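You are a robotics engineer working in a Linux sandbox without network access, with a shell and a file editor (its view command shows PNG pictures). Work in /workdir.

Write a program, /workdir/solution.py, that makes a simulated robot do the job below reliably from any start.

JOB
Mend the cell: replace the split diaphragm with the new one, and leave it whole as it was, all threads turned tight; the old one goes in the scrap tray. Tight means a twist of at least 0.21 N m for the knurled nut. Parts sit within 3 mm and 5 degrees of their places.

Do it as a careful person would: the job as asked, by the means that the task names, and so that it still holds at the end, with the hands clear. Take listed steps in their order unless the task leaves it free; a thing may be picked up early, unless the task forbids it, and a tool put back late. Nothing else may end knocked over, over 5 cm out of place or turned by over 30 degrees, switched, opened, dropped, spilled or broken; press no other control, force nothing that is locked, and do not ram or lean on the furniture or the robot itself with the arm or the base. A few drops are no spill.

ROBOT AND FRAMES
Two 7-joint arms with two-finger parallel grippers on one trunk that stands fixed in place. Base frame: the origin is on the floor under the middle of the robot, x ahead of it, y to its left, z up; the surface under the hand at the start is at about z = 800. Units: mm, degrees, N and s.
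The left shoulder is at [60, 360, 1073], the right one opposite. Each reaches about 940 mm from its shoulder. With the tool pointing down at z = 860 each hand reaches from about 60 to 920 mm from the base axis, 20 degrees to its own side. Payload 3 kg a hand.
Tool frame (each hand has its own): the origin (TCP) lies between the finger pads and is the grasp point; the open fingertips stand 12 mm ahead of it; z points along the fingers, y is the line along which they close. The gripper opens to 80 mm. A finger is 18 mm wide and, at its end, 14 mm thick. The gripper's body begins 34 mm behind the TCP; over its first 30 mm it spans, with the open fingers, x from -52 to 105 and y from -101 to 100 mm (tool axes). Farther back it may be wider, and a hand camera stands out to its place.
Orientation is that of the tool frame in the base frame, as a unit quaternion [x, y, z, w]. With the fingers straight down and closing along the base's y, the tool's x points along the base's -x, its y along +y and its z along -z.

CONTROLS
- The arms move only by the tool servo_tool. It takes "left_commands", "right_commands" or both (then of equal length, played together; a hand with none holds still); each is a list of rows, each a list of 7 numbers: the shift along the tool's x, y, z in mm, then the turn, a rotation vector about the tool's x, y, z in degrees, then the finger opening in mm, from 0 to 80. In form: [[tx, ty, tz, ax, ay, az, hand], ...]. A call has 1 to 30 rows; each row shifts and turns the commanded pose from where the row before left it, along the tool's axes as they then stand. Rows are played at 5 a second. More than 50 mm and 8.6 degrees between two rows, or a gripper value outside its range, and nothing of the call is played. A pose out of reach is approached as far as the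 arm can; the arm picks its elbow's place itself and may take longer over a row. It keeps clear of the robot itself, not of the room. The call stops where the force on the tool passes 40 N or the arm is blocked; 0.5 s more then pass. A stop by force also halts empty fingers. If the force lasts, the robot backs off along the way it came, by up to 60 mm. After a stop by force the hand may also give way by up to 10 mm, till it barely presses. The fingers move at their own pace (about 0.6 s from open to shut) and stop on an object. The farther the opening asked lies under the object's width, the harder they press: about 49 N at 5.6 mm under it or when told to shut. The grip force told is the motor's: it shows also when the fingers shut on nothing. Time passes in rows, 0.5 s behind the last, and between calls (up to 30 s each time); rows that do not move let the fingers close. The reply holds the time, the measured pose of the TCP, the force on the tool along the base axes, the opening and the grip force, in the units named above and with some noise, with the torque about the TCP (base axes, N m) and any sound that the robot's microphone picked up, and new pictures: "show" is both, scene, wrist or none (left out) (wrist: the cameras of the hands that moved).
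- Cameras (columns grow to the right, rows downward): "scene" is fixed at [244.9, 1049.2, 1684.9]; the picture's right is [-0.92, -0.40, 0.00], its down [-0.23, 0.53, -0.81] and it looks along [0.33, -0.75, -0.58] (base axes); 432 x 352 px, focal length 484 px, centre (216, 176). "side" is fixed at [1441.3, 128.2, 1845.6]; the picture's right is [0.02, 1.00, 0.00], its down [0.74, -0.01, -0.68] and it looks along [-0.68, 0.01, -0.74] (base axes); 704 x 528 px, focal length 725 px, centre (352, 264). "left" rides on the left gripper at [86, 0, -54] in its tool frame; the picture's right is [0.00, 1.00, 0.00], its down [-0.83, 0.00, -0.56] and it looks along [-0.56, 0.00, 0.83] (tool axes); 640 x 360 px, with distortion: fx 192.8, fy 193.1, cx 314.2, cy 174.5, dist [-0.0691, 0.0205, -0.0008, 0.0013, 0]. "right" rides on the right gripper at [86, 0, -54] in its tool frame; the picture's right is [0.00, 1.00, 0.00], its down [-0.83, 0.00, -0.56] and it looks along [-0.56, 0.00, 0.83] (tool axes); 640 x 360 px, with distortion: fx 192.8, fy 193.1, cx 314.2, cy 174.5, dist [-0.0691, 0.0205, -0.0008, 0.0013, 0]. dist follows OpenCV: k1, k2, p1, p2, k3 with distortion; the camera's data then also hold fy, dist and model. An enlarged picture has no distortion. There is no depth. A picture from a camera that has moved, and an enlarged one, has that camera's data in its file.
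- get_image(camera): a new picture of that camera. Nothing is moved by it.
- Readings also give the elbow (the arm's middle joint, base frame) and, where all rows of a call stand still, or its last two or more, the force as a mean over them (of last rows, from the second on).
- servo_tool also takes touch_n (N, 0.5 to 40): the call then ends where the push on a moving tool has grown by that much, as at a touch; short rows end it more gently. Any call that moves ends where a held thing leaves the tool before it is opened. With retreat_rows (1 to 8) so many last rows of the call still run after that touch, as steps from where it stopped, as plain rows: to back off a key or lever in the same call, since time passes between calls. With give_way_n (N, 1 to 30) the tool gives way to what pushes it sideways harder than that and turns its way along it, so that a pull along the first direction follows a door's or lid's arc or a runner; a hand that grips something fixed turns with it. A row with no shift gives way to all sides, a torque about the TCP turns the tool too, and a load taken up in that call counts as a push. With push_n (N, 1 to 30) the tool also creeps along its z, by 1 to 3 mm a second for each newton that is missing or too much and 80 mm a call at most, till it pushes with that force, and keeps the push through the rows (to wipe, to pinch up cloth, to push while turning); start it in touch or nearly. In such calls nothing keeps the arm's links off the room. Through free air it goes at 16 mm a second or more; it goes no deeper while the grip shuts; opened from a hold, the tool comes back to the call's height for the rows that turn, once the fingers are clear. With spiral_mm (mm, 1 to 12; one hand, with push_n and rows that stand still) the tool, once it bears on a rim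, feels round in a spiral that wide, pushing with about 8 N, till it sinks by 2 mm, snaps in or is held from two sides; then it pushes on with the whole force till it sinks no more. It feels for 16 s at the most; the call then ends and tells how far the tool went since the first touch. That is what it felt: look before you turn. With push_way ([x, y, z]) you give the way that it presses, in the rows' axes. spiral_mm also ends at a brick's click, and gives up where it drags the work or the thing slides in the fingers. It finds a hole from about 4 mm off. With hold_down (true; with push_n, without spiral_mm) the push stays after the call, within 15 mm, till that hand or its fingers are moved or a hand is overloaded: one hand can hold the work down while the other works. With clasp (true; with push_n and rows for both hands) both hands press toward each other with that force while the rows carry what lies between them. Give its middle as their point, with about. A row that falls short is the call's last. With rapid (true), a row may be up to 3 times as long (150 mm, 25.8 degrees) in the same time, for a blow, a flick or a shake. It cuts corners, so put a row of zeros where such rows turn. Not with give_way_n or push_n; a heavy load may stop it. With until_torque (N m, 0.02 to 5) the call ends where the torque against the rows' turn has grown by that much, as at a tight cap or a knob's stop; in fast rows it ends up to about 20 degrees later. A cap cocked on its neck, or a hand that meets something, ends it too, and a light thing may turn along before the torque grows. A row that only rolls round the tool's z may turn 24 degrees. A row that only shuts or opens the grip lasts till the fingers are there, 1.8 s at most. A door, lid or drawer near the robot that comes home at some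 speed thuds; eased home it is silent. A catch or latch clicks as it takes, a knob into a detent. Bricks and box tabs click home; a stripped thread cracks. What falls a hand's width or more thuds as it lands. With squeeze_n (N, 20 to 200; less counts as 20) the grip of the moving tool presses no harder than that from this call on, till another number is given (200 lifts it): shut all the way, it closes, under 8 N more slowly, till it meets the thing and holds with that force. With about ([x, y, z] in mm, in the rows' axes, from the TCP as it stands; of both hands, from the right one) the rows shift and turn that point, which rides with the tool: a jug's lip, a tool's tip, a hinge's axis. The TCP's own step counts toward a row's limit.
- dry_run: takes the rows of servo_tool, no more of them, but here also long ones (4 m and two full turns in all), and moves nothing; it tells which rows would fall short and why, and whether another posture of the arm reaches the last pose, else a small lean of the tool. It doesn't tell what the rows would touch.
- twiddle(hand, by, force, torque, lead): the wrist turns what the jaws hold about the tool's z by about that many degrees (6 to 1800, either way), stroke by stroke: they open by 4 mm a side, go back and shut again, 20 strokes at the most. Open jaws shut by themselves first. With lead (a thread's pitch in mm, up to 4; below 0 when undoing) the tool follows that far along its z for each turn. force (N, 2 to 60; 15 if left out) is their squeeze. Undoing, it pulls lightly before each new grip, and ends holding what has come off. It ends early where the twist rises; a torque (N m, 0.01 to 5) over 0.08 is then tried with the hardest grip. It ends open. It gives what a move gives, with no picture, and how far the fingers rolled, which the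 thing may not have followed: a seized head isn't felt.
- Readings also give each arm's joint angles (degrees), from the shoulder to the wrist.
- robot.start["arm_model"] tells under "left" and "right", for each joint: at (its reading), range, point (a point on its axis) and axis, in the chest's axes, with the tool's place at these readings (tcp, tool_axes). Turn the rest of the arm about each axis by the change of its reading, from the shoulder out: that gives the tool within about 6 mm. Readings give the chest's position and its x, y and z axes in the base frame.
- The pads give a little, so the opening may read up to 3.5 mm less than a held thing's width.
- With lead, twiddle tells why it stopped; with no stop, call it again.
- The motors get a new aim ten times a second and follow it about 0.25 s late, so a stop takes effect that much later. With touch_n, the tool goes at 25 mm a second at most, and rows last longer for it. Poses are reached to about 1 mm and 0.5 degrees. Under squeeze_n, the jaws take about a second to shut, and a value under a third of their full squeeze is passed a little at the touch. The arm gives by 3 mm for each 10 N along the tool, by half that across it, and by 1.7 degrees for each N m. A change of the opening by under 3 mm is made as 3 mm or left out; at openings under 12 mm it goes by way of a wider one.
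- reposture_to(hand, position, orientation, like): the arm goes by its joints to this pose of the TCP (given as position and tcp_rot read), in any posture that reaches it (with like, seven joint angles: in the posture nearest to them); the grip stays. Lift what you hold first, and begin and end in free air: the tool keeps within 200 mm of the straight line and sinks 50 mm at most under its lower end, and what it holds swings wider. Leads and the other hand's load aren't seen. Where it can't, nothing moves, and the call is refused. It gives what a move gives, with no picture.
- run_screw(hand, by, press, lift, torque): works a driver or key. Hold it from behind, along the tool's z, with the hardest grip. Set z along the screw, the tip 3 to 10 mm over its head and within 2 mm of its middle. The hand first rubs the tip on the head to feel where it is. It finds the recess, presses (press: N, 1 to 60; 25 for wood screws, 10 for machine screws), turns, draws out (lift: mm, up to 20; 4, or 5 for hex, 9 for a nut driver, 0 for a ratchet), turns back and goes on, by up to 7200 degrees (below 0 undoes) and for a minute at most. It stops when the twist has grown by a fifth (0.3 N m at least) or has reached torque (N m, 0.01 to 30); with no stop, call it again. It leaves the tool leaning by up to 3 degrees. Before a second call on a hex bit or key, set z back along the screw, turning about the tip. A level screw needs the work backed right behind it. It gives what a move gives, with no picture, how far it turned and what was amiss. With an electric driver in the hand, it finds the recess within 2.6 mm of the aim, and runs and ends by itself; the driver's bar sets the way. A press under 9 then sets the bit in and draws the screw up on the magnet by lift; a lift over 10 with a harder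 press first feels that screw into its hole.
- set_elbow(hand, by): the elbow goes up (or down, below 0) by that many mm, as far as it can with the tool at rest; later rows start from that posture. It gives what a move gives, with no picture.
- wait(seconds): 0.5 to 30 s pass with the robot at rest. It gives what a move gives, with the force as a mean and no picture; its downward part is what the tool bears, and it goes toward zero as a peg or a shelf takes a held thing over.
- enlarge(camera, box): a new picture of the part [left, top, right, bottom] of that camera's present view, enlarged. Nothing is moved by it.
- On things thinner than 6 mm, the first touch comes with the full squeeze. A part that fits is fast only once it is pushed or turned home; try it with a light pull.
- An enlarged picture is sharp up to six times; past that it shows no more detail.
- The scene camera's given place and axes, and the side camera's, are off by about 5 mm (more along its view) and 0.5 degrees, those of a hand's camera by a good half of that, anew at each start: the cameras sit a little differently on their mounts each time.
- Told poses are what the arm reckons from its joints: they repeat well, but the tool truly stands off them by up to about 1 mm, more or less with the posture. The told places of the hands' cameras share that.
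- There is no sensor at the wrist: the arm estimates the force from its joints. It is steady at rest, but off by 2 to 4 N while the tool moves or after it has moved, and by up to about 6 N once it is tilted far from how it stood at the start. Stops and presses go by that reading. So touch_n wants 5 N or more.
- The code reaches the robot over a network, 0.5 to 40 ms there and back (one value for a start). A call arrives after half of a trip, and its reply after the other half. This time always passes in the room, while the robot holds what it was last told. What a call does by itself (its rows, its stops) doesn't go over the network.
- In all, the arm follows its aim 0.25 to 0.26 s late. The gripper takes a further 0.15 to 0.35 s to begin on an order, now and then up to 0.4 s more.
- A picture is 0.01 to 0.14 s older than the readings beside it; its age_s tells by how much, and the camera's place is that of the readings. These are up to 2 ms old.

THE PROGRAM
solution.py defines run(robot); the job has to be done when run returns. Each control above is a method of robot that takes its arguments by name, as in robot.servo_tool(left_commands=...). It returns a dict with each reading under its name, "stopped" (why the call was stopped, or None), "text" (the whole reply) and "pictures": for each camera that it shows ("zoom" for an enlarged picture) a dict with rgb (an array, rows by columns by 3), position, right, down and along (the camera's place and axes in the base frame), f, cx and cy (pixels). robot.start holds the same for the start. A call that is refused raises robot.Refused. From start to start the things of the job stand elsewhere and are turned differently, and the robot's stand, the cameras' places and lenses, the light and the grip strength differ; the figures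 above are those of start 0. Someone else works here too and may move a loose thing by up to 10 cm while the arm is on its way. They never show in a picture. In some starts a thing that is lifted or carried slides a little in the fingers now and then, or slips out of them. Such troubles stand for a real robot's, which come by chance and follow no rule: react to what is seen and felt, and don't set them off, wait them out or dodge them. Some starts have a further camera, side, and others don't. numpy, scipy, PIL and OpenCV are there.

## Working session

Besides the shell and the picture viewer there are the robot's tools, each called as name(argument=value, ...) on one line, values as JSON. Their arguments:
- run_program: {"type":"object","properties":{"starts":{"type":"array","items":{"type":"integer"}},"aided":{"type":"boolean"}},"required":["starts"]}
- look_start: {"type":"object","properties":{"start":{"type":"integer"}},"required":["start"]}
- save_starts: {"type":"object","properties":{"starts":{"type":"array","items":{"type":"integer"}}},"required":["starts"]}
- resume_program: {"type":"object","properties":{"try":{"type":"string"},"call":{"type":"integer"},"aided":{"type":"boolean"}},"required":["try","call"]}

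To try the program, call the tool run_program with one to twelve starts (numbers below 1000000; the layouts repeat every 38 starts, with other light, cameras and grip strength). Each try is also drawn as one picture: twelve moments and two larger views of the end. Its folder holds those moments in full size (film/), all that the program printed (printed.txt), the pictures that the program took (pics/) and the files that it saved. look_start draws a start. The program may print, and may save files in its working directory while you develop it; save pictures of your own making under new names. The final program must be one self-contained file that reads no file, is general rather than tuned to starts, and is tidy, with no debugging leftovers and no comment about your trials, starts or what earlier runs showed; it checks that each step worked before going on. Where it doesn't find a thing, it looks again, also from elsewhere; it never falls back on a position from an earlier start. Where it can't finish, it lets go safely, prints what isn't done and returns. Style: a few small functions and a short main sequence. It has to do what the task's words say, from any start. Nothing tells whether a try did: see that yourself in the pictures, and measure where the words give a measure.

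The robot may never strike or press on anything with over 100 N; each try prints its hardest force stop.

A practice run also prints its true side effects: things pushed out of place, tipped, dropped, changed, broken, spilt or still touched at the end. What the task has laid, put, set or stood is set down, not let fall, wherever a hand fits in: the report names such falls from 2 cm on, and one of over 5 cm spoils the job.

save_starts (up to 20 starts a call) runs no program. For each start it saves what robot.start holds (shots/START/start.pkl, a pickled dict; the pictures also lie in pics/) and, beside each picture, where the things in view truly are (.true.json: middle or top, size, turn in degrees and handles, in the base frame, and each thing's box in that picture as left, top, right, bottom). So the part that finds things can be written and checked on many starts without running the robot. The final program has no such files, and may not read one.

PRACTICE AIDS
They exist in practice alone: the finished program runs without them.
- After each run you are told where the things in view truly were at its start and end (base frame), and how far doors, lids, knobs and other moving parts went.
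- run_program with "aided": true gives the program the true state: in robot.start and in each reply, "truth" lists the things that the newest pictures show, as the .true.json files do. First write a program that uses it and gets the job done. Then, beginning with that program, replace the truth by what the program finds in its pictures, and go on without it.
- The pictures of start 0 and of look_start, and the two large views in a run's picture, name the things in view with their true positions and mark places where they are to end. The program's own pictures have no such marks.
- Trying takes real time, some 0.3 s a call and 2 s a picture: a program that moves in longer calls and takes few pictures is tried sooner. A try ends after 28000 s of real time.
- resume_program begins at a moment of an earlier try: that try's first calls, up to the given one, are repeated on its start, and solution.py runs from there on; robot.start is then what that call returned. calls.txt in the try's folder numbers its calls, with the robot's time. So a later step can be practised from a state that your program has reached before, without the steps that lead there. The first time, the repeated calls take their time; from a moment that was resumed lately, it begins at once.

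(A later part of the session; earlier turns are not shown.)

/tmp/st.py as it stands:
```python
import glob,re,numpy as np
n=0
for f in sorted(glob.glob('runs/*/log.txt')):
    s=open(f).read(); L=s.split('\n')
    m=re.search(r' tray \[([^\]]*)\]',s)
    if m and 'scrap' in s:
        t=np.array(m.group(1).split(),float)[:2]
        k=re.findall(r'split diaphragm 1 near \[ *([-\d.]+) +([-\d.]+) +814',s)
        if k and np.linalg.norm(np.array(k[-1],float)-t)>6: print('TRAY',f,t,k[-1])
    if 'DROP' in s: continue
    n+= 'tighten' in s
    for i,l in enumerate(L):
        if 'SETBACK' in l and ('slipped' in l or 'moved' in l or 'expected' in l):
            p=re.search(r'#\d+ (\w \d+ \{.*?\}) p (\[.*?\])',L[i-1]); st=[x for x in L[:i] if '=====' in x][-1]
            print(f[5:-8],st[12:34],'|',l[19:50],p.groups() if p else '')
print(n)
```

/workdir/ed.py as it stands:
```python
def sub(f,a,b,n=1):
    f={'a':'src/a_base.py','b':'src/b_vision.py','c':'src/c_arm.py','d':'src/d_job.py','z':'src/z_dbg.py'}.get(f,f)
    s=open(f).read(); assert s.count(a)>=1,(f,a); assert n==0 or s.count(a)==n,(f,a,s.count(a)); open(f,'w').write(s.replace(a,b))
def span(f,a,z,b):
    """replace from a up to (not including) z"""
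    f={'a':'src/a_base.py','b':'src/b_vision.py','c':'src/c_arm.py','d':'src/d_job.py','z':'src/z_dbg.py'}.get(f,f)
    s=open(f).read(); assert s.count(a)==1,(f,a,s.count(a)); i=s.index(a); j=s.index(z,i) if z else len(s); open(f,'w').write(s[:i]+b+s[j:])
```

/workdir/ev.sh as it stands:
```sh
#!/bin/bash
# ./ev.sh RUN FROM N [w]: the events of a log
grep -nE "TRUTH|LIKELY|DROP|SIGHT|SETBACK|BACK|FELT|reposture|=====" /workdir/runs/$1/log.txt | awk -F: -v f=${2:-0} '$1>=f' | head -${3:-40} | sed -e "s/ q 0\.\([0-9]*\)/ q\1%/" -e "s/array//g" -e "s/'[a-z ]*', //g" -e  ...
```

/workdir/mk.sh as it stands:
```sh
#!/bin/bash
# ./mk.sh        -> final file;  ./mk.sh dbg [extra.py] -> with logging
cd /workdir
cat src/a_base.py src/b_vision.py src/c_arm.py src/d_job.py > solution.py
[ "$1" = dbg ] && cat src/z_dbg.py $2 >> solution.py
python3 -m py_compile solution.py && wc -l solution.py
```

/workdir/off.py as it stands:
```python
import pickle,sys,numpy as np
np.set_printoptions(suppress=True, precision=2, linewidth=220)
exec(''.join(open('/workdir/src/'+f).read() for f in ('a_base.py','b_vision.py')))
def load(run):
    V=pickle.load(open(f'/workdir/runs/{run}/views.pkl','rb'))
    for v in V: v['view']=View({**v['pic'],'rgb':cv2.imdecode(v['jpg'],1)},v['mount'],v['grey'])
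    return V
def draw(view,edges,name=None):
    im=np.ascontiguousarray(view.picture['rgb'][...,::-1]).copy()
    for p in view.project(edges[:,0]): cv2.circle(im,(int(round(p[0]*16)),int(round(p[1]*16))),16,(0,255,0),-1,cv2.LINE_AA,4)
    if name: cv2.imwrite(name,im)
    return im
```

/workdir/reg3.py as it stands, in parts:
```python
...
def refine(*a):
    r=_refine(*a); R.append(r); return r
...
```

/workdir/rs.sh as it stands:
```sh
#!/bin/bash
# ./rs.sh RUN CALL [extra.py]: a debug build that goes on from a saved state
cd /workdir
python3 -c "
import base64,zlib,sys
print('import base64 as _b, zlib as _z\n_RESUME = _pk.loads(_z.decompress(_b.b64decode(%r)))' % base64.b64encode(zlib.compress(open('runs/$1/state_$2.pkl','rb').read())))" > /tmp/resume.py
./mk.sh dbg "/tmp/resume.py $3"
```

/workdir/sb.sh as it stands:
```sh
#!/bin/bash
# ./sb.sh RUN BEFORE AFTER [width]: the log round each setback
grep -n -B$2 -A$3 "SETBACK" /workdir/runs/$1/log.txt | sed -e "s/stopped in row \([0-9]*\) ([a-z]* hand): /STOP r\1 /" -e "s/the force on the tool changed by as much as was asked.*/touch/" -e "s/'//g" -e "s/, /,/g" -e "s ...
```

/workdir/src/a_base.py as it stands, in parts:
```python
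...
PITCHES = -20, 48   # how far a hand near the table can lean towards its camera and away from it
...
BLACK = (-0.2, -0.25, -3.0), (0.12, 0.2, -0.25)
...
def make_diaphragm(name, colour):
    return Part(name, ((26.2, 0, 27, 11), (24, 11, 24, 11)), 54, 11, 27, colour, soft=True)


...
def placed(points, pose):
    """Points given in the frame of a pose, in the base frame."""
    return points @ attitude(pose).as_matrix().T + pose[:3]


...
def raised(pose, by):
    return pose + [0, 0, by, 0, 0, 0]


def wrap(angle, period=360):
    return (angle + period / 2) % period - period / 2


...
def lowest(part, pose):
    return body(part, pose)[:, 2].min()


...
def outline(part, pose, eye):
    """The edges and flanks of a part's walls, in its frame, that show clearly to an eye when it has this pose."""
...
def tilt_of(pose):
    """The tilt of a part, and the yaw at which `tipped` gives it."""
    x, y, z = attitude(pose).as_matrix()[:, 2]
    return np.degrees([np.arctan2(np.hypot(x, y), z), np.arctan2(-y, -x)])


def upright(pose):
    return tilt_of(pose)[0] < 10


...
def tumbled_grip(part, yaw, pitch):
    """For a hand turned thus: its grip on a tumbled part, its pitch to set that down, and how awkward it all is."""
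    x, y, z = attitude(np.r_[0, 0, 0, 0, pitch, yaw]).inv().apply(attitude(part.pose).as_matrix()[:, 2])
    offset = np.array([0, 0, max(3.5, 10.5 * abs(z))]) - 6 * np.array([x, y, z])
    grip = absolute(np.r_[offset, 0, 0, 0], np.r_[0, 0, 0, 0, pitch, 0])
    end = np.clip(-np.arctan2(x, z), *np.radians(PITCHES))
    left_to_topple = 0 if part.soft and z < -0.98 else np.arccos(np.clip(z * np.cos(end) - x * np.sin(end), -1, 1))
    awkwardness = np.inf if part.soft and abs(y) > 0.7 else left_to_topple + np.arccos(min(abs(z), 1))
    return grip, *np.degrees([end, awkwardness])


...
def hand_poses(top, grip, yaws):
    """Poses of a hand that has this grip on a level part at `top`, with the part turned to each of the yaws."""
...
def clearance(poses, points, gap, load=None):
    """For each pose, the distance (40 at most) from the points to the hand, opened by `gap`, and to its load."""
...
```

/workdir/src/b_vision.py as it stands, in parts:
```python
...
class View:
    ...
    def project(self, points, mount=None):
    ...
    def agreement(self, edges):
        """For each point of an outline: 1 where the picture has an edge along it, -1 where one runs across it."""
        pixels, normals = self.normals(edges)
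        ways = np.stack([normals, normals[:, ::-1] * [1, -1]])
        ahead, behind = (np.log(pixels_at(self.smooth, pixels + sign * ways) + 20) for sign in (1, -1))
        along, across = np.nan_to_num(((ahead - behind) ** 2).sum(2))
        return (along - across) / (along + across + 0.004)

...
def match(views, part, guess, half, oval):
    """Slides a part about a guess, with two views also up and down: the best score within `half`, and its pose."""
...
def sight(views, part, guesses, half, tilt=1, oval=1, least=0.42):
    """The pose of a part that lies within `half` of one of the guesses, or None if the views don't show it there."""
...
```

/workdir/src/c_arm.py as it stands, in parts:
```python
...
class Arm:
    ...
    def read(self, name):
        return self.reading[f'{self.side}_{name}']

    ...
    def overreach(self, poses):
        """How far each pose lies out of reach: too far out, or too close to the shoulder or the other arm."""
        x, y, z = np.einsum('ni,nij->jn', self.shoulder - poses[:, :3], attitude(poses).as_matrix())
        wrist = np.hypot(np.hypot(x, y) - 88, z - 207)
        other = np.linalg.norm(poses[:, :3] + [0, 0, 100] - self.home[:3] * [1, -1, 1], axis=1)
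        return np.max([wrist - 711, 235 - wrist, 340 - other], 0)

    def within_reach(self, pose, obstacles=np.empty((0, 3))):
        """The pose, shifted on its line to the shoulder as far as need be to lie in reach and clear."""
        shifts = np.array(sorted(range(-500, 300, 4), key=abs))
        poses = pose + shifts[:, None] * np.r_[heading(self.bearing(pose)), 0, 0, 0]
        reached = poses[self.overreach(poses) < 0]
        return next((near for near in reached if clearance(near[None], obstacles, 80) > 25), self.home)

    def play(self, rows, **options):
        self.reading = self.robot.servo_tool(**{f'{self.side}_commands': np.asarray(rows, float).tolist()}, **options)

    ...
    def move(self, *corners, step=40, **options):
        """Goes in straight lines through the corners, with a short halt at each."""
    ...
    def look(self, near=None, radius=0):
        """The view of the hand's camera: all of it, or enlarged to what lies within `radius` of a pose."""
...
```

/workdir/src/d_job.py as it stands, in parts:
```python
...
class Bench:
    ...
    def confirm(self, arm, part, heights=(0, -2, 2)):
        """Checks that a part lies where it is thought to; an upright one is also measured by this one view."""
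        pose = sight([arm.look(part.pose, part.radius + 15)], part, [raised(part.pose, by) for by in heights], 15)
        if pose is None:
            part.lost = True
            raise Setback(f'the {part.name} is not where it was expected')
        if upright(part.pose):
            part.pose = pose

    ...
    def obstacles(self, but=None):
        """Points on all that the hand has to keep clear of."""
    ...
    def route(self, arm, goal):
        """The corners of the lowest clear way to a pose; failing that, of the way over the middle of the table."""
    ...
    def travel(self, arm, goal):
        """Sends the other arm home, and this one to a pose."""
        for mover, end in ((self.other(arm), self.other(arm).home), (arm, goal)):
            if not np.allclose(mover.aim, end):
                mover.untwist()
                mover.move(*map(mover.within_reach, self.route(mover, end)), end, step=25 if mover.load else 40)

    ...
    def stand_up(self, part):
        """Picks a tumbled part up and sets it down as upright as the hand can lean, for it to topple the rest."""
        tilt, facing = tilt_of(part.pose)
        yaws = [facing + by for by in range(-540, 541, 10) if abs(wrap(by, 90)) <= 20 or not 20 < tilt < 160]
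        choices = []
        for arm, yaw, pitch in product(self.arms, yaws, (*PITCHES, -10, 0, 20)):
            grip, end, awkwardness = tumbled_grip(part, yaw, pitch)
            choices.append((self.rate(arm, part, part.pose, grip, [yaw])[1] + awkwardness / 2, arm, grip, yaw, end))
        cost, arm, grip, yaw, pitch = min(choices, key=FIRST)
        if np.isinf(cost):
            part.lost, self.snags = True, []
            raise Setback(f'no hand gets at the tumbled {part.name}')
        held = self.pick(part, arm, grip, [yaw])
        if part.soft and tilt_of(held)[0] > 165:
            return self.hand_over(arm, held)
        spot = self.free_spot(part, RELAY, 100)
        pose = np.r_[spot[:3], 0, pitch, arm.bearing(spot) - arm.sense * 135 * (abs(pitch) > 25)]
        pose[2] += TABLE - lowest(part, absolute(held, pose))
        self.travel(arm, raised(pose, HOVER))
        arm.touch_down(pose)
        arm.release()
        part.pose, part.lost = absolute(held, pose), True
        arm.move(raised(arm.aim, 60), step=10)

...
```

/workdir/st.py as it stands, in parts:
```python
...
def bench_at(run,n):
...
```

```bash
cd /workdir && cat st.py vw2.py; grep -rn "def dislodge" -A22 old/src_034/d_job.py | cut -d- -f2- | cut -c1-140; ls runs/039_start1907/*.pkl runs/039_start1916/*.pkl runs/039_start1909/*.pkl | tr '\n' ' '; grep -h "^ *[0-9.]* tray" runs/039_start1907/log.txt
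```

```text
import pickle,numpy as np
np.set_printoptions(suppress=True, precision=1, linewidth=200)
exec(''.join(open('/workdir/src/'+f).read() for f in ('a_base.py','b_vision.py','c_arm.py','d_job.py')))
def bench_at(run,n):
    R=pickle.load(open(f'/workdir/runs/{run}/state_{n}.pkl','rb'))
    class Rb: start=R['start']
    for p in Rb.start['pictures'].values(): p['rgb']=cv2.imdecode(p['rgb'],1)
    b=Bench(Rb); vars(b).update(R['bench'])
    for p,(p.pose,p.lost) in zip(b.parts,R['parts']): pass
    for a,d in zip(b.arms,R['arms']): vars(a).update(d); a.load=None if d['load'] is None else b.parts[d['load']]
    return b
# python3 vw2.py RUN:n RUN:n ... : montage of saved views, plain
exec(open('/workdir/off.py').read())
ims=[]; cache={}
for a in sys.argv[1:]:
    run,n=a.split(':')
    if run not in cache: cache={run:load(run)}
    for v in cache[run]:
        if v['n']==int(n):
            im=cv2.resize(np.ascontiguousarray(v['view'].picture['rgb'][...,::-1]),(640,360)); cv2.putText(im,a,(5,20),0,0.6,(0,255,255),2); ims.append(im)
c=min(len(ims),2 if len(ims)<5 else 3)
while len(ims)%c: ims.append(ims[0]*0)
cv2.imwrite('/tmp/m.png',np.vstack([np.hstack(ims[i:i+c]) for i in range(0,len(ims),c)]))
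249:    def dislodge(self, part):
        """Draws a part that no grip gets at towards free room, under the shut fingertips."""
        top = level_pose(middle_of(part, part.pose), body(part, part.pose)[:, 2].max() + 9)
        way = level_pose(self.free_spot(part, top[:2], 30) - top, 0)
        way *= 60 / max(60, np.linalg.norm(way))
        part.lost, self.snags, tips = True, [], replace(part, width=0, ears=False)
        choice = self.choose_grip(tips, [top, top + way], self.arms, LEANS)
        if choice is None:
            raise Setback(f'no hand gets at the {part.name}')
        arm, grip = choice
        yaws = [yaw for yaw in arm.yaws(top) if self.suits(arm, tips, top + way, grip, [yaw])]
        yaw, cost = self.rate(arm, tips, top, grip, yaws)
        if np.isinf(cost):
            raise Setback(f'there is no room to draw the {part.name} out')
        pose = hand_poses(top, grip, [yaw])[0]
        self.travel(arm, raised(pose, 60))
        arm.set_fingers(0)
        arm.touch_down(pose)
        arm.move(raised(arm.aim, -2), raised(arm.aim, -2) + way, step=4, touch_n=22)
        arm.move(raised(arm.aim, 60), step=10)

    def hand_over(self, giver, held):
        """Passes a load that is held upside down to the other hand, which faces it with crossed fingers."""
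runs/039_start1907/state_116.pkl runs/039_start1907/state_124.pkl runs/039_start1907/state_160.pkl runs/039_start1907/state_167.pkl runs/039_start1907/state_17.pkl runs/039_start1907/state_201.pkl runs/039_start1907/state_245.pkl runs/039_start1907/state_37.pkl runs/039_start1907/state_73.pkl runs/039_start1907/state_80.pkl runs/039_start1907/views.pkl runs/039_start1909/state_119.pkl runs/039_start1909/state_130.pkl runs/039_start1909/state_166.pkl runs/039_start1909/state_173.pkl runs/039_start1909/state_18.pkl runs/039_start1909/state_209.pkl runs/039_start1909/state_216.pkl runs/039_start1909/state_231.pkl runs/039_start1909/state_304.pkl runs/039_start1909/state_38.pkl runs/039_start1909/views.pkl runs/039_start1916/state_145.pkl runs/039_start1916/state_160.pkl runs/039_start1916/state_18.pkl runs/039_start1916/state_197.pkl runs/039_start1916/state_228.pkl runs/039_start1916/state_266.pkl runs/039_start1916/state_288.pkl runs/039_start1916/state_310.pkl runs/039_start1916/state_327.pkl runs/039_start1916/state_36.pkl runs/039_start1916/state_72.pkl runs/039_start1916/state_83.pkl runs/039_start1916/views.pkl   67.3 tray [690.71  34.14 830.     0.     0.   160.02] leaflet [932.48 262.92 800.     0.     0.    11.  ] new [863.8  148.24 812.     0.57  -1.06  66.69] level 0.2999999999999545
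```

```bash
cd /workdir && python3 vw2.py 039_start1907:261 039_start1907:265 039_start1916:373 039_start1909:307 039_start1909:321 039_start1909:336
```

```text
(no output)
```

View /tmp/m.png

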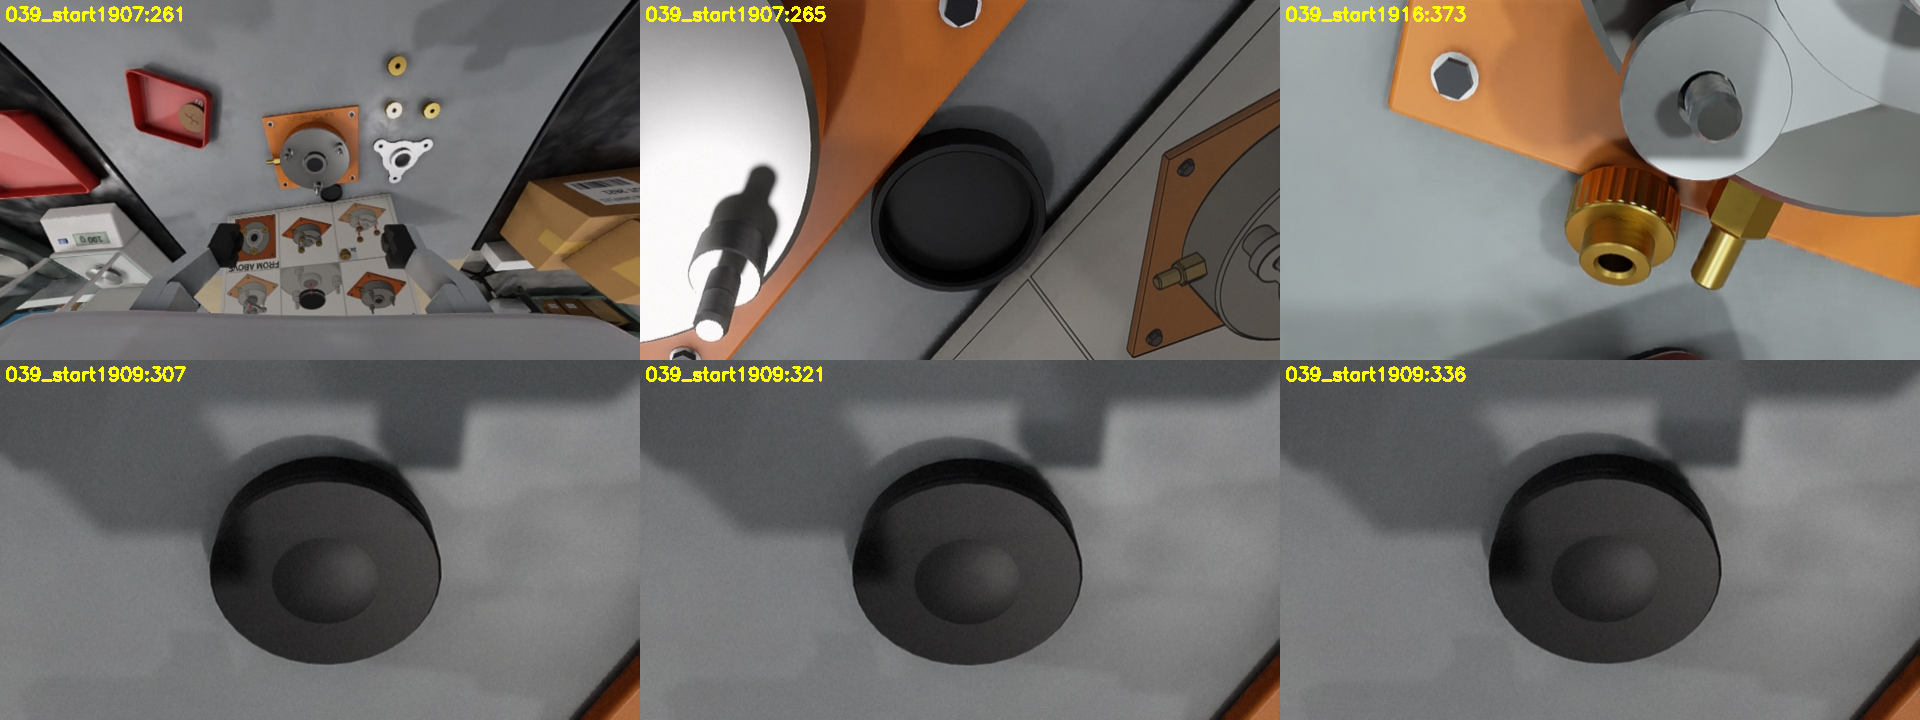

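```bash
cd /workdir && cat off.py reg3.py | head -90; cat > /tmp/t.py <<'E'
exec(open('/workdir/off.py').read())
V=load('039_start1909')
ims=[]
for v in V:
    if v['n'] in (307,321,336):
        name,ns,guesses,a,k,r,best=v['sights'][0]
        part=make_diaphragm('new diaphragm',BLACK)
        print(v['n'],'hand',v['hand'],'mount',v['mount'])
        for g in guesses:
            s,p=match([v['view']],part,g,15,1)
            for st in (g,p):
                pose,votes=refine([v['view']],part,st,1,1)
                ag=v['view'].agreement(placed(outline(part,pose,v['view'].eye),pose))
                print('  ',st,'->',pose,'%.2f %.2f'%(votes.mean(),ag.mean()),'low %.1f'%lowest(part,pose))
        im=cv2.resize(np.ascontiguousarray(v['view'].picture['rgb'][...,::-1]),None,fx=1.5,fy=1.5)
        im=(255*(im/255.)**0.5).astype(np.uint8)
        for x,y in v['view'].project(placed(outline(part,best[0],v['view'].eye),best[0])[:,0]): cv2.circle(im,(int(1.5*x+.75),int(1.5*y+.75)),2,(0,0,255),-1)
        ims.append(im[:,im.shape[1]//4:3*im.shape[1]//4])
cv2.imwrite('/tmp/m.png',np.hstack(ims))
E
python3 /tmp/t.py; grep CAL runs/039_start1909/log.txt
```

```text
import pickle,sys,numpy as np
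np.set_printoptions(suppress=True, precision=2, linewidth=220)
exec(''.join(open('/workdir/src/'+f).read() for f in ('a_base.py','b_vision.py')))
def load(run):
    V=pickle.load(open(f'/workdir/runs/{run}/views.pkl','rb'))
    for v in V: v['view']=View({**v['pic'],'rgb':cv2.imdecode(v['jpg'],1)},v['mount'],v['grey'])
    return V
def draw(view,edges,name=None):
    im=np.ascontiguousarray(view.picture['rgb'][...,::-1]).copy()
    for p in view.project(edges[:,0]): cv2.circle(im,(int(round(p[0]*16)),int(round(p[1]*16))),16,(0,255,0),-1,cv2.LINE_AA,4)
    if name: cv2.imwrite(name,im)
    return im
# python3 reg3.py 'glob' : replays one-view sightings and compares with the truth
exec(open('/workdir/off.py').read())
import glob,os,collections,re
def mk(name): return {'nut':make_nut(),'flange':make_flange()}.get(name) or make_diaphragm(name,BLACK)
_refine=refine; R=[]
def refine(*a):
    r=_refine(*a); R.append(r); return r
G=collections.defaultdict(list)
def err(part,p,c):
    m=middle_of(part,p)
    if part.ears: return min((placed(13.4*heading(a)-[0,0,10.5],p)-c for a in (0.,120.,240.)),key=np.linalg.norm)
    return m-c
for run in sorted(sum([glob.glob('runs/'+a) for a in sys.argv[1:]],[])):
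    run=os.path.basename(run); V={v['n']:v for v in load(run)}
    for v in V.values():
        for name,ns,guesses,a,k,r,best in v['sights']:
            if len(ns)==2: continue
            part=mk(name); R.clear()
            p=sight([V[n]['view'] for n in ns],part,guesses,*a,**k); q,ag=max(R,key=lambda r:r[1].sum()/np.sqrt(len(r[1])))
            tr=[np.array(t['centre']) for t in v['truth'] or [] if 'centre' in t and name.split()[0] in t['name'] and np.linalg.norm(np.array(t['centre'])-guesses[0][:3])<25]
            kind='hand' if len(a)>1 else 'confirm' if tilt_of(guesses[0])[0]<7 else 'tumbled'
            c=tr[0] if tr else np.full(3,np.nan)
            row=np.r_[best[1],ag.mean(),err(part,best[0],c),err(part,q,c),tilt_of(best[0])[0],tilt_of(q)[0]]
            G[name,kind,bool(tr)].append(row)
            if tr and (ag.mean()<0.55 or np.abs(row[2:8]).max()>2.2) or not tr and v['truth'] and ag.mean()>0.4 or r is not None and np.abs(q-best[0])[:3].max()>1.5: print(run,ns,name,kind,row,(q-best[0])[:3] if not tr else '')
for k in sorted(G):
    g=np.array(G[k]); print(k,len(g),'q old',np.percentile(g[:,0],[0,50,100]),'new',np.percentile(g[:,1],[0,50,100]),'rms old',np.sqrt((g[:,2:5]**2).mean(0)),'new',np.sqrt((g[:,5:8]**2).mean(0)))
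307 hand [ 783.5  -140.    871.8    -0.44    0.18   17.13] mount [ 0.09 -0.12  0.45  1.81  0.33  3.87]
   [ 783.93 -139.36  809.98   -1.46    3.13  176.7 ] -> [ 785.14 -138.06  808.06   -1.11    1.95  176.7 ] 0.00 0.83 low 796.0
   [ 782.81 -139.36  809.98   -1.46    3.13  176.7 ] -> [ 785.15 -138.07  808.06   -1.13    1.92  176.7 ] 0.00 0.84 low 796.0
   [ 783.93 -139.36  807.98   -1.46    3.13  176.7 ] -> [ 785.15 -138.07  808.04   -1.21    1.93  176.7 ] 0.00 0.83 low 796.0
   [ 785.06 -138.23  807.98   -1.46    3.13  176.7 ] -> [ 785.13 -138.08  808.08   -1.14    1.94  176.7 ] 0.00 0.84 low 796.0
   [ 783.93 -139.36  811.98   -1.46    3.13  176.7 ] -> [ 785.09 -138.11  808.2    -1.06    1.84  176.7 ] 0.00 0.85 low 796.2
   [ 781.68 -139.36  811.98   -1.46    3.13  176.7 ] -> [ 785.09 -138.09  808.17   -1.03    1.86  176.7 ] 0.00 0.85 low 796.2
321 hand [ 783.2  -139.4   872.6    -0.1     0.13   16.91] mount [ 0.09 -0.12  0.45  1.81  0.33  3.87]
   [ 783.55 -139.37  810.02   -2.85   -3.31  416.7 ] -> [ 785.55 -137.98  807.82   -2.11   -2.67  416.7 ] 0.00 0.82 low 795.2
   [ 783.55 -138.25  810.02   -2.85   -3.31  416.7 ] -> [ 785.46 -137.83  807.85   -2.09   -2.6   416.7 ] 0.00 0.78 low 795.3
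   [ 783.55 -139.37  808.02   -2.85   -3.31  416.7 ] -> [ 785.48 -137.84  807.9    -2.02   -2.51  416.7 ] 0.00 0.78 low 795.4
   [ 784.67 -138.25  808.02   -2.85   -3.31  416.7 ] -> [ 785.5  -137.84  807.78   -2.16   -2.7   416.7 ] 0.00 0.78 low 795.2
   [ 783.55 -139.37  812.02   -2.85   -3.31  416.7 ] -> [ 785.53 -138.01  807.87   -2.03   -2.64  416.7 ] 0.00 0.83 low 795.3
   [ 781.3  -139.37  812.02   -2.85   -3.31  416.7 ] -> [ 785.35 -137.9   808.04   -2.18   -2.5   416.7 ] 0.00 0.81 low 795.5
336 hand [ 784.2  -139.2   873.2    -0.11    0.02   17.02] mount [ 0.09 -0.12  0.45  1.81  0.33  3.87]
   [ 784.55 -138.76  809.6    -2.27    0.61  476.7 ] -> [ 784.38 -139.01  810.48    0.11    0.04  476.7 ] 0.95 0.95 low 799.4
   [ 784.55 -138.76  809.6    -2.27    0.61  476.7 ] -> [ 784.38 -139.01  810.48    0.11    0.04  476.7 ] 0.95 0.95 low 799.4
   [ 784.55 -138.76  807.6    -2.27    0.61  476.7 ] -> [ 784.42 -139.01  810.39   -0.      0.11  476.7 ] 0.93 0.93 low 799.3
   [ 785.68 -138.76  807.6    -2.27    0.61  476.7 ] -> [ 784.41 -139.01  810.4     0.02    0.1   476.7 ] 0.94 0.94 low 799.3
   [ 784.55 -138.76  811.6    -2.27    0.61  476.7 ] -> [ 784.35 -139.03  810.56    0.24    0.    476.7 ] 0.95 0.95 low 799.5
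   [ 782.3  -139.89  811.6    -2.27    0.61  476.7 ] -> [ 784.37 -139.03  810.55    0.24    0.01  476.7 ] 0.95 0.95 low 799.4
  18.5 CAL (array([-0.03, -0.05, -0.15, -0.7 , -1.21, -2.93]), array([749.4 ,  44.55, 886.  ,   0.  ,   0.  ,  -3.32])) q 0.89
  30.4 CAL (array([-0.03, -0.04, -0.15, -0.72, -1.49, -2.51]), array([749.4 ,  44.55, 886.  ,   0.  ,   0.  ,  -3.3 ])) q 0.89
  47.6 CAL (array([ 0.09, -0.12,  0.45,  1.81,  0.33,  3.87]), array([749.4 ,  44.55, 886.  ,   0.  ,   0.  ,  -3.3 ])) q 0.94
```

View /tmp/m.png

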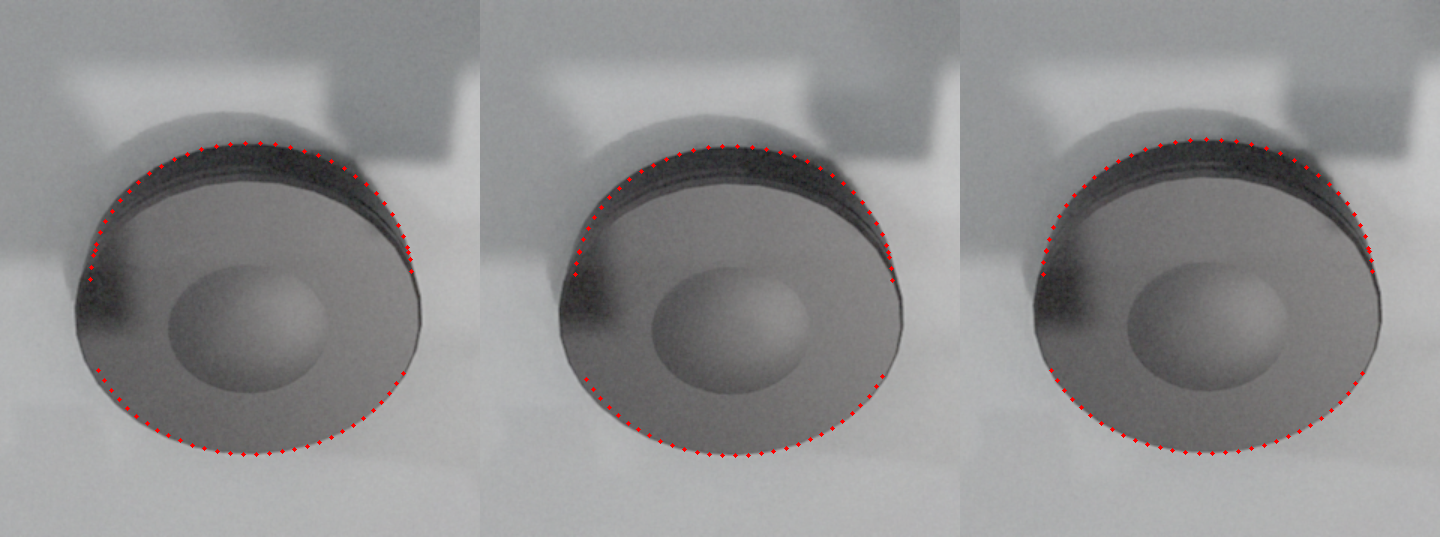

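```bash
cd /workdir && cat > /tmp/t.py <<'E'
exec(open('/workdir/off.py').read())
V=load('039_start1909')
for v in V:
    if v['n'] in (307,321,336):
        name,ns,guesses,a,k,r,best=v['sights'][0]
        part=make_diaphragm('new diaphragm',BLACK)
        print(v['n'],sight([v['view']],part,guesses+[g*[1,1,1,0,0,1] for g in guesses],15))
E
python3 /tmp/t.py
cat > /tmp/t2.py <<'E'
exec(open('/workdir/st.py').read())
b=bench_at('039_start1916',327)
V=pickle.load(open('/workdir/runs/039_start1916/views.pkl','rb'))
part=b.nuts[0]; part.pose=[v for v in V if v['n']==373][0]['sights'][0][5]; print(part.pose, tilt_of(part.pose))
ob=b.obstacles(but=part); arm=b.left; res=[]
for yaw in range(-230,100,10):
    for pitch in (-20,-10,0,10,20,30,40,48):
        grip,end,awk=tumbled_grip(part,yaw,pitch)
        for up in (0,3):
            poses=hand_poses(part.pose,raised(grip,up),[yaw])
            res.append((round(clearance(poses,ob,part.width+11)[0],1),round(clearance(poses,ob,part.width+4)[0],1),yaw,pitch,up,round(awk),round(arm.overreach(poses)[0])))
for r in sorted(res,reverse=True)[:12]: print(r)
print()
for r in sorted(res,reverse=True,key=lambda r:r[1])[:6]: print(r)
E
python3 /tmp/t2.py | sed 's/np.float64//g'
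```

```text
307 [ 784.17 -138.76  810.49    0.28   -0.52  176.7 ]
321 [ 784.21 -138.84  811.12    0.41    0.46  416.7 ]
336 [ 784.37 -139.03  810.55    0.24    0.01  476.7 ]
[ 633.5   49.   806.5    0.2 -150.1  267.5] [150.1 -92.1]
((3.5), (2.8), -150, 30, 0, 167, -186)
((3.3), (3.3), -150, 30, 3, 167, -186)
((2.9), (1.8), -140, 30, 3, 168, -171)
((2.6), (0.0), -130, 20, 3, 144, -153)
((2.1), (0.4), 40, -20, 0, 172, -164)
((2.1), (0.4), -140, 20, 0, 149, -164)
((1.7), (0.3), -140, 30, 0, 168, -170)
((1.5), (1.0), -130, 30, 3, 168, -153)
((1.2), (0.8), -120, 30, 3, 167, -135)
((1.2), (0.0), -130, 20, 0, 144, -153)
((1.1), (1.1), 40, -20, 3, 172, -165)
((1.1), (1.1), -140, 20, 3, 149, -165)

((3.3), (3.3), -150, 30, 3, 167, -186)
((3.5), (2.8), -150, 30, 0, 167, -186)
((2.9), (1.8), -140, 30, 3, 168, -171)
((1.1), (1.1), -140, 20, 3, 149, -165)
((1.1), (1.1), 40, -20, 3, 172, -165)
((1.5), (1.0), -130, 30, 3, 168, -153)
```

```bash
cd /workdir && cat > /tmp/e.py <<'E'
from ed import *
sub('d', """        pose = sight([arm.look(part.pose, part.radius + 15)], part, [raised(part.pose, by) for by in heights], 15)
""", """        poses = part.pose, part.pose * [1, 1, 1, 0, 0, 1]
        guesses = [raised(pose, by) for pose in poses[:2 if upright(part.pose) else 1] for by in heights]
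        pose = sight([arm.look(part.pose, part.radius + 15)], part, guesses, 15)
""")
sub('d', """        tilt, facing = tilt_of(part.pose)
        yaws = [facing + by for by in range(-540, 541, 10) if abs(wrap(by, 90)) <= 20 or not 20 < tilt < 160]
        choices = []
        for arm, yaw, pitch in product(self.arms, yaws, (*PITCHES, -10, 0, 20)):
""", """        yaws, choices = tilt_of(part.pose)[1] + np.arange(-540, 541, 10), []
        for arm, yaw, pitch in product(self.arms, yaws, (*PITCHES, -10, 0, 20, 32)):
""")
sub('a', """    awkwardness = np.inf if part.soft and abs(y) > 0.7 else left_to_topple + np.arccos(min(abs(z), 1))
    return grip, *np.degrees([end, awkwardness])
""", """    askew = np.inf if part.soft and abs(y) > 0.7 else np.arccos(min(abs(z), 1)) + abs(y) * np.hypot(x, z)
    return grip, *np.degrees([end, left_to_topple + askew])
""")
sub('c', """    def play(self, rows, **options):
""", """    def bent(self, corners):
        \"\"\"A way from here through the corners, bent aside wherever it would leave the arm's reach.\"\"\"
        way = np.linspace([self.aim, *corners[:-1]], corners, 9, axis=1)[:, 1:].reshape(-1, 6)
        return [self.within_reach(pose) for pose in way[(self.overreach(way) > 0) | (np.arange(len(way)) % 8 == 7)]]

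    def play(self, rows, **options):
""")
sub('d', "mover.move(*map(mover.within_reach, self.route(mover, end)), end,", "mover.move(*mover.bent(self.route(mover, end)), end,")
E
PYTHONPATH=. python3 /tmp/e.py; cat exp_lost.py; sed -n 379,384p runs/039_start1909/log.txt | cut -c1-150;  sed -n 379,386p runs/039_start1916/log.txt | cut -c1-150; ./mk.sh; (timeout 560 python3 mock.py 2>&1 | tail -42 | cut -c1-200)
```

```text
_plan2 = plan
def plan(bench):
    for k, (name, step) in enumerate(_plan2(bench)):
        if k == 0:
            for a in bench.arms:
                a.reading = a.robot.r.start; a.aim = a.pose()
            p = bench.flange; p.lost = True; p.pose = level_pose(bench.left.aim, TABLE + p.height, p.pose[5])
        yield name, step
        return
 749.6   #366 l 1 {} p [744.5, 16.8, 921.1] F [-0.6, -0.9, 0.5] T [0.19, -0.23, -0.07] o 45.3 0.1 j [13, 48, 18, 73, -12, 57, -28]  
 749.6 SETBACK the new diaphragm slipped out of the fingers
 751.0   #367 l 1 {} p [744.5, 16.8, 921.1] F [-0.6, -0.9, 0.4] T [0.18, -0.23, -0.08] o 80.1 0.0 j [13, 48, 18, 73, -12, 57, -28]  
 751.7   #368 r 1 {} p [379.3, -502.0, 1129.5] F [0.0, -0.5, -0.7] T [0.01, 0.08, -0.08] o 79.6 0.0 j [9, -43, -27, 145, -18, 76, -6]  
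 754.9   #369 l 13 {'rapid': True} p [644.0, 16.1, 1099.0] F [0.3, -0.2, 0.0] T [0.25, 0.08, -0.04] o 80.1 0.0 j [21, 23, 12, 83, -5, 74, 33]  
 754.9 TRUTH [('new diaph', [907.0, -157.0, 805.0], 0), ('split dia', [716.0, -285.0, 809.0], 0)]
 718.1 DROP nut at [-70.17 -71.49 932.6 ]
 718.8   #364 l 1 {} p [591.1, 68.3, 944.4] F [0.9, 0.6, -0.9] T [0.26, -0.14, -0.07] o 33.1 0.0 j [19, 18, 11, 114, -5, 48, 45]  
 719.8   #365 l 1 {} p [591.0, 68.3, 944.4] F [0.9, 0.7, -0.9] T [0.25, -0.13, -0.07] o 17.9 0.1 j [19, 18, 11, 114, -5, 48, 45]  
 719.8 SETBACK the nut slipped out of the fingers
 721.1   #366 l 1 {} p [591.0, 68.3, 944.5] F [0.8, 0.7, -0.8] T [0.24, -0.16, -0.07] o 80.0 0.1 j [19, 18, 11, 114, -5, 48, 45]  
 721.9   #367 r 1 {} p [377.6, -503.8, 1128.0] F [0.2, 2.1, 1.3] T [-0.26, 0.17, 0.06] o 80.0 0.0 j [0, -41, -20, 145, -14, 74, -11]  
 724.7   #368 l 11 {} p [491.5, 69.5, 1099.8] F [0.5, 0.6, 0.8] T [0.23, -0.17, -0.04] o 80.0 0.0 j [20, -6, 14, 121, 2, 65, 32]  
 724.7 TRUTH [('knurled n', [634.0, 44.0, 815.0], 151), ('knurled n', [592.0, 291.0, 810.0], 0), ('knurled n', [571.0, 552.0, 813.0], 90)]
1334 solution.py
A nut is tight: it withstood 0.60 N m.
27 ok t=480 ['spl:r0@30', 'new:r12@54', 'new:l0@0'] [] over -0 leaf 16 ('fit the new diaphragm',) [(-90, 150), (-150, 110), (-20, 150), (-140, 240)] 6s
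A nut is tight: it withstood 0.60 N m.
A nut is tight: it withstood 0.60 N m.
A nut is tight: it withstood 0.60 N m.
28 ok t=453 ['spl:r0@18', 'new:l0@0'] [] over -0 leaf 12 ('screw a nut on',) [(-100, 150), (-30, 150), (-90, 220), (10, 250)] 5s
A nut is tight: it withstood 0.60 N m.
A nut is tight: it withstood 0.60 N m.
A nut is tight: it withstood 0.60 N m.
29 ok t=489 ['spl:l0@12', 'spl:r0@0', 'new:l0@-36'] [] over -0 leaf 12 ('undo a nut',) [(-90, 150), (-140, 100), (-20, 150), (-140, 240)] 7s
A nut is tight: it withstood 0.60 N m.
A nut is tight: it withstood 0.60 N m.
A nut is tight: it withstood 0.60 N m.
30 ok t=454 ['spl:r0@18', 'new:l0@24'] [] over 2 leaf 12 ('screw a nut on',) [(-100, 150), (-30, 150), (-140, 90), (-80, 250)] 5s
A nut is tight: it withstood 0.60 N m.
A nut is tight: it withstood 0.60 N m.
A nut is tight: it withstood 0.60 N m.
31 ok t=449 ['spl:r0@24', 'new:l6@12'] [] over -3 leaf 12 ('screw a nut on',) [(-80, 160), (-10, 150), (-140, 70), (-30, 250)] 5s
A nut is tight: it withstood 0.60 N m.
A nut is tight: it withstood 0.60 N m.
A nut is tight: it withstood 0.60 N m.
32 ok t=485 ['spl:l0@24', 'new:r12@36', 'new:l0@0'] [] over -0 leaf 12 ('screw a nut on',) [(-90, 140), (-160, 140), (-90, 210), (10, 180)] 6s
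A nut is tight: it withstood 0.60 N m.
A nut is tight: it withstood 0.60 N m.
A nut is tight: it withstood 0.60 N m.
33 ok t=450 ['spl:r0@24', 'new:l0@12'] [] over -10 leaf 28 ('fit the new diaphragm',) [(-80, 150), (-10, 150), (-60, 220), (40, 240)] 5s
A nut is tight: it withstood 0.60 N m.
A nut is tight: it withstood 0.60 N m.
A nut is tight: it withstood 0.60 N m.
34 ok t=442 ['spl:l0@12', 'new:l0@0'] [] over -1 leaf 12 ('screw a nut on',) [(-60, 150), (-60, 220), (10, 150), (-80, 320)] 4s
A nut is tight: it withstood 0.60 N m.
A nut is tight: it withstood 0.60 N m.
A nut is tight: it withstood 0.60 N m.
35 ok t=441 ['spl:l0@12', 'new:l0@90'] [] over -1 leaf 12 ('screw a nut on',) [(-80, 150), (-10, 150), (-70, 220), (20, 270)] 5s
A nut is tight: it withstood 0.60 N m.
A nut is tight: it withstood 0.60 N m.
A nut is tight: it withstood 0.60 N m.
36 ok t=434 ['spl:l0@-23', 'new:l0@18'] [] over -10 leaf 28 ('fit the new diaphragm',) [(-90, 140), (-80, 210), (-20, 150), (-180, 20)] 5s
A nut is tight: it withstood 0.60 N m.
A nut is tight: it withstood 0.60 N m.
A nut is tight: it withstood 0.60 N m.
37 ok t=442 ['spl:r0@24', 'new:l0@36', 'nut:l12@-6'] [(12, 120)] over -1 leaf 19 ('screw a nut on',) [(-100, 150), (-30, 150), (-140, 90), (-80, 250)] 5s
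```

```bash
cd /workdir && sed -e 's/p = bench.flange;/p = bench.nuts[0];/' exp_lost.py > /tmp/l1.py && sed -e 's/p = bench.flange;/p = bench.new;/' exp_lost.py > /tmp/l2.py && ./rs.sh 039_start1916 327 /tmp/l1.py
```

```text
1431 solution.py
```

resume_program(try="039_start1916", call=368, aided=true)

```text
start 1916: the program ran to its end; ended at 1169 s after 203 calls; force stops 0; side effects: none; picture: runs/040_start1916/film.png
truly, at the start (base frame, mm): new diaphragm middle [521.0, 195.0, 805.0], turned 127.0 degrees; clamp flange middle [675.0, 140.0, 869.0], turned -93.0 degrees; knurled nut middle [716.0, 138.0, 876.0], turned -93.0 degrees; knurled nut middle [632.0, 96.0, 876.0], turned -93.0 degrees; knurled nut middle [637.0, 189.0, 876.0], turned -93.0 degrees; split diaphragm middle [662.0, 141.0, 852.0], turned -93.0 degrees; scrap tray top [664.0, -72.0, 803.0], turned 37.0 degrees; scrap tray middle [664.0, -72.0, 815.0], turned 37.0 degrees; retest tray middle [554.0, -499.0, 817.0], turned -95.0 degrees; leaflet middle [947.0, 79.0, 933.0], turned -81.0 degrees
truly, at the end (base frame, mm): new diaphragm middle [662.0, 141.0, 852.0], turned 151.0 degrees; clamp flange middle [675.0, 139.0, 869.0], turned -93.0 degrees; knurled nut middle [716.0, 138.0, 876.0], turned -6.0 degrees; knurled nut middle [592.0, 291.0, 810.0], turned -102.0 degrees; knurled nut middle [571.0, 552.0, 813.0], turned 104.0 degrees; split diaphragm middle [663.0, -73.0, 809.0], turned -150.0 degrees; scrap tray top [664.0, -72.0, 803.0], turned 37.0 degrees; retest tray middle [554.0, -499.0, 817.0], turned -95.0 degrees
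A try to screw a nut on failed: the nut slipped out of the fingers.
A try to screw a nut on failed: the nut slipped out of the fingers.
The cell is mended.
```

```bash
cd /workdir && ./rs.sh 039_start1909 304 /tmp/l2.py
```

```text
1431 solution.py
```

resume_program(try="039_start1909", call=369, aided=true)

```text
start 1909: the program ran to its end; ended at 857 s after 50 calls; force stops 0; side effects: none; picture: runs/041_start1909/film.png
truly, at the start (base frame, mm): new diaphragm middle [784.0, -139.0, 805.0], turned 30.0 degrees; clamp flange middle [763.0, 44.0, 869.0], turned -93.0 degrees; knurled nut middle [804.0, 42.0, 876.0], turned -93.0 degrees; knurled nut middle [720.0, -1.0, 876.0], turned -93.0 degrees; knurled nut middle [725.0, 93.0, 876.0], turned -93.0 degrees; split diaphragm middle [750.0, 45.0, 852.0], turned -93.0 degrees; scrap tray top [712.0, -284.0, 803.0], turned -93.0 degrees; scrap tray middle [712.0, -284.0, 815.0], turned -93.0 degrees
truly, at the end (base frame, mm): new diaphragm middle [749.0, 45.0, 852.0], turned 42.0 degrees; clamp flange middle [704.0, 285.0, 810.0], turned -88.0 degrees; knurled nut middle [673.0, 184.0, 810.0], turned -21.0 degrees; knurled nut middle [609.0, 134.0, 810.0], turned -129.0 degrees; knurled nut middle [610.0, 214.0, 810.0], turned -133.0 degrees; split diaphragm middle [716.0, -285.0, 809.0], turned -143.0 degrees; scrap tray top [715.0, -288.0, 803.0], turned -93.0 degrees; retest tray middle [644.0, -596.0, 817.0], turned -95.0 degrees
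truly, parts that move: lab balance tare button slides from 0 (shut) to 2 (open) mm: -0 at the start, -0 to -0 on the way, -0 at the end
The cell is mended.
```

```bash
cd /workdir && ./sb.sh 040_start1916 4 0 200; ./ev.sh 040_start1916 0 30 170; ./mk.sh; cp -r src old/src_042; awk 'length>120' solution.py | wc -l; python3 -m pyflakes solution.py 2>&1 | head; grep -n "open(\|pickle\|truth" solution.py
```

```text
89- 931.0 #415 l 3 {touch_n: 8} p [470.5,0.0,827.2] F [0.3,0.7,1.7] o 42.1 0.0 j [18,25,22,127,-18,30,13] 
90- 932.0 #416 l 2 {touch_n: 8} p [471.1,-0.6,823.2] F [0.1,0.2,1.9] o 42.1 0.1 j [18,26,22,127,-19,30,13] 
91- 933.1 #417 l 1 {squeeze_n: 45} p [471.1,-0.6,823.2] F [0.1,0.3,2.1] o 26.9 36.2 j [18,26,22,127,-19,30,13] 
92- 934.4 #418 l 9 {touch_n: 20} p [470.6,-0.7,840.7] F [0.2,1.2,-0.3] o 17.9 0.0 j [17,24,23,128,-17,32,12] STOP r5 the held thing left the tool; the commanded pose is now the 
93: 934.4 SETBACK the nut slipped out of the fingers
--
112- 970.1 #437 l 1 {squeeze_n: 45} p [470.0,-0.4,823.0] F [-0.3,-0.4,1.0] o 26.1 33.8 j [12,27,27,127,-24,31,16] 
113- 972.5 #438 l 9 {touch_n: 20} p [470.3,-0.4,858.7] F [0.3,1.5,-0.8] o 26.1 33.7 j [10,22,30,128,-19,35,14] 
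114- 973.7 #439 set_elbow l p [469.5,-0.2,857.9] F [-0.3,-0.4,-0.1] j [24,20,16,128,-10,33,7]
115- 975.3 #440 l 22 {rapid: True} p [528.6,32.3,859.9] F [-0.7,0.3,0.2] o 17.9 0.1 j [25,23,10,123,-7,35,24] STOP r5 the held thing left the tool; the commanded pose is now the 
116: 975.3 SETBACK the nut slipped out of the fingers
1: 0 ===== screw a nut on call 327
7: 731 TRUTH [[634,44,815],151,[592,291,810],0,[571,552,813],90]
8: 731 LIKELY #333 nut [[626,47,810],[665,62,810],[584,308,810]]
11: 737 SIGHT #337 nut 2 near [626 47 816] -> OK mid [633 43 814] tilt [151 -91] yaw 631 q80% e16 rival 159 7 [[634,44,815],151]
16: 762 SIGHT #342 nut 1 near [633 48 805] -> OK mid [633 45 815] tilt [152 -92] yaw 631 q71% e10 [[634,44,815],151]
31: 794 TRUTH [[491,-6,810],180,[592,291,810],0,[571,552,813],90]
32: 794 LIKELY #357 nut [[488,-6,810],[665,62,810],[577,303,810]]
36: 802 SIGHT #362 nut 2 near [488 -6 816] -> OK mid [489 -6 809] tilt [177 -9] yaw -137 q80% e16 rival 151 8 [[491,-6,810],180]
39: 817 SIGHT #365 nut 1 near [489 -6 799] -> OK mid [488 -5 811] tilt [178 -36] yaw -137 q65% e9 [[491,-6,810],180]
53: 844 TRUTH [[461,-3,812],59,[592,291,810],0,[571,552,813],90]
54: 844 LIKELY #379 nut [[457,-3,810],[665,60,810],[578,305,810]]
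57: 850 SIGHT #383 nut 2 near [457 -3 816] -> OK mid [460 -3 812] tilt [59 -159] yaw 197 q80% e12 rival 74 6 [[461,-3,812],59]
62: 872 SIGHT #388 nut 1 near [468 -0 817] -> OK mid [459 -3 812] tilt [59 -159] yaw 197 q86% e10 [[461,-3,812],59]
77: 904 TRUTH [[472,0,810],0,[592,291,810],0,[571,552,813],90]
78: 904 LIKELY #403 nut [[470,-0,810],[667,63,810],[578,305,810]]
83: 912 SIGHT #409 nut 2 near [470 -0 816] -> OK mid [470 -0 809] tilt [1 150] yaw 129 q91% e14 rival 27 8 [[472,0,810],0]
87: 927 SIGHT #413 nut 1 near [471 -0 819] -> OK mid [470 -0 810] tilt [0 109] yaw 129 q91% e10 [[472,0,810],0]
93: 934 SETBACK the nut slipped out of the fingers
98: 940 TRUTH [[471,0,810],0,[592,291,810],0,[571,552,813],90]
99: 940 LIKELY #423 nut [[470,-0,810],[665,63,810],[578,305,810]]
104: 948 SIGHT #429 nut 2 near [470 -0 816] -> OK mid [470 0 810] tilt [2 130] yaw 139 q90% e14 rival 25 8 [[471,0,810],0]
108: 963 SIGHT #433 nut 1 near [470 0 820] -> OK mid [470 -0 810] tilt [1 81] yaw 139 q89% e10 [[471,0,810],0]
116: 975 SETBACK the nut slipped out of the fingers
120: 980 TRUTH [[484,16,812],59,[592,291,810],0,[571,552,813],90]
121: 980 LIKELY #444 nut [[475,17,810],[664,65,810],[581,306,810]]
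124: 986 SIGHT #448 nut 2 near [475 17 816] -> OK mid [483 15 812] tilt [59 -14] yaw 332 q87% e14 rival 13 7 [[484,16,812],59]
129:1010 SIGHT #453 nut 1 near [474 17 817] -> OK mid [486 14 813] tilt [60 -14] yaw 332 q87% e10 [[484,16,812],59]
145:1042 TRUTH [[470,0,810],0,[592,291,810],0,[571,552,813],90]
146:1042 LIKELY #469 nut [[469,-0,810],[668,62,810],[581,306,810]]
151:1051 SIGHT #475 nut 2 near [469 -0 816] -> OK mid [469 -0 809] tilt [2 137] yaw 94 q89% e14 rival 25 8 [[470,0,810],0]
1334 solution.py
0
python3.13: No module named pyflakes
```

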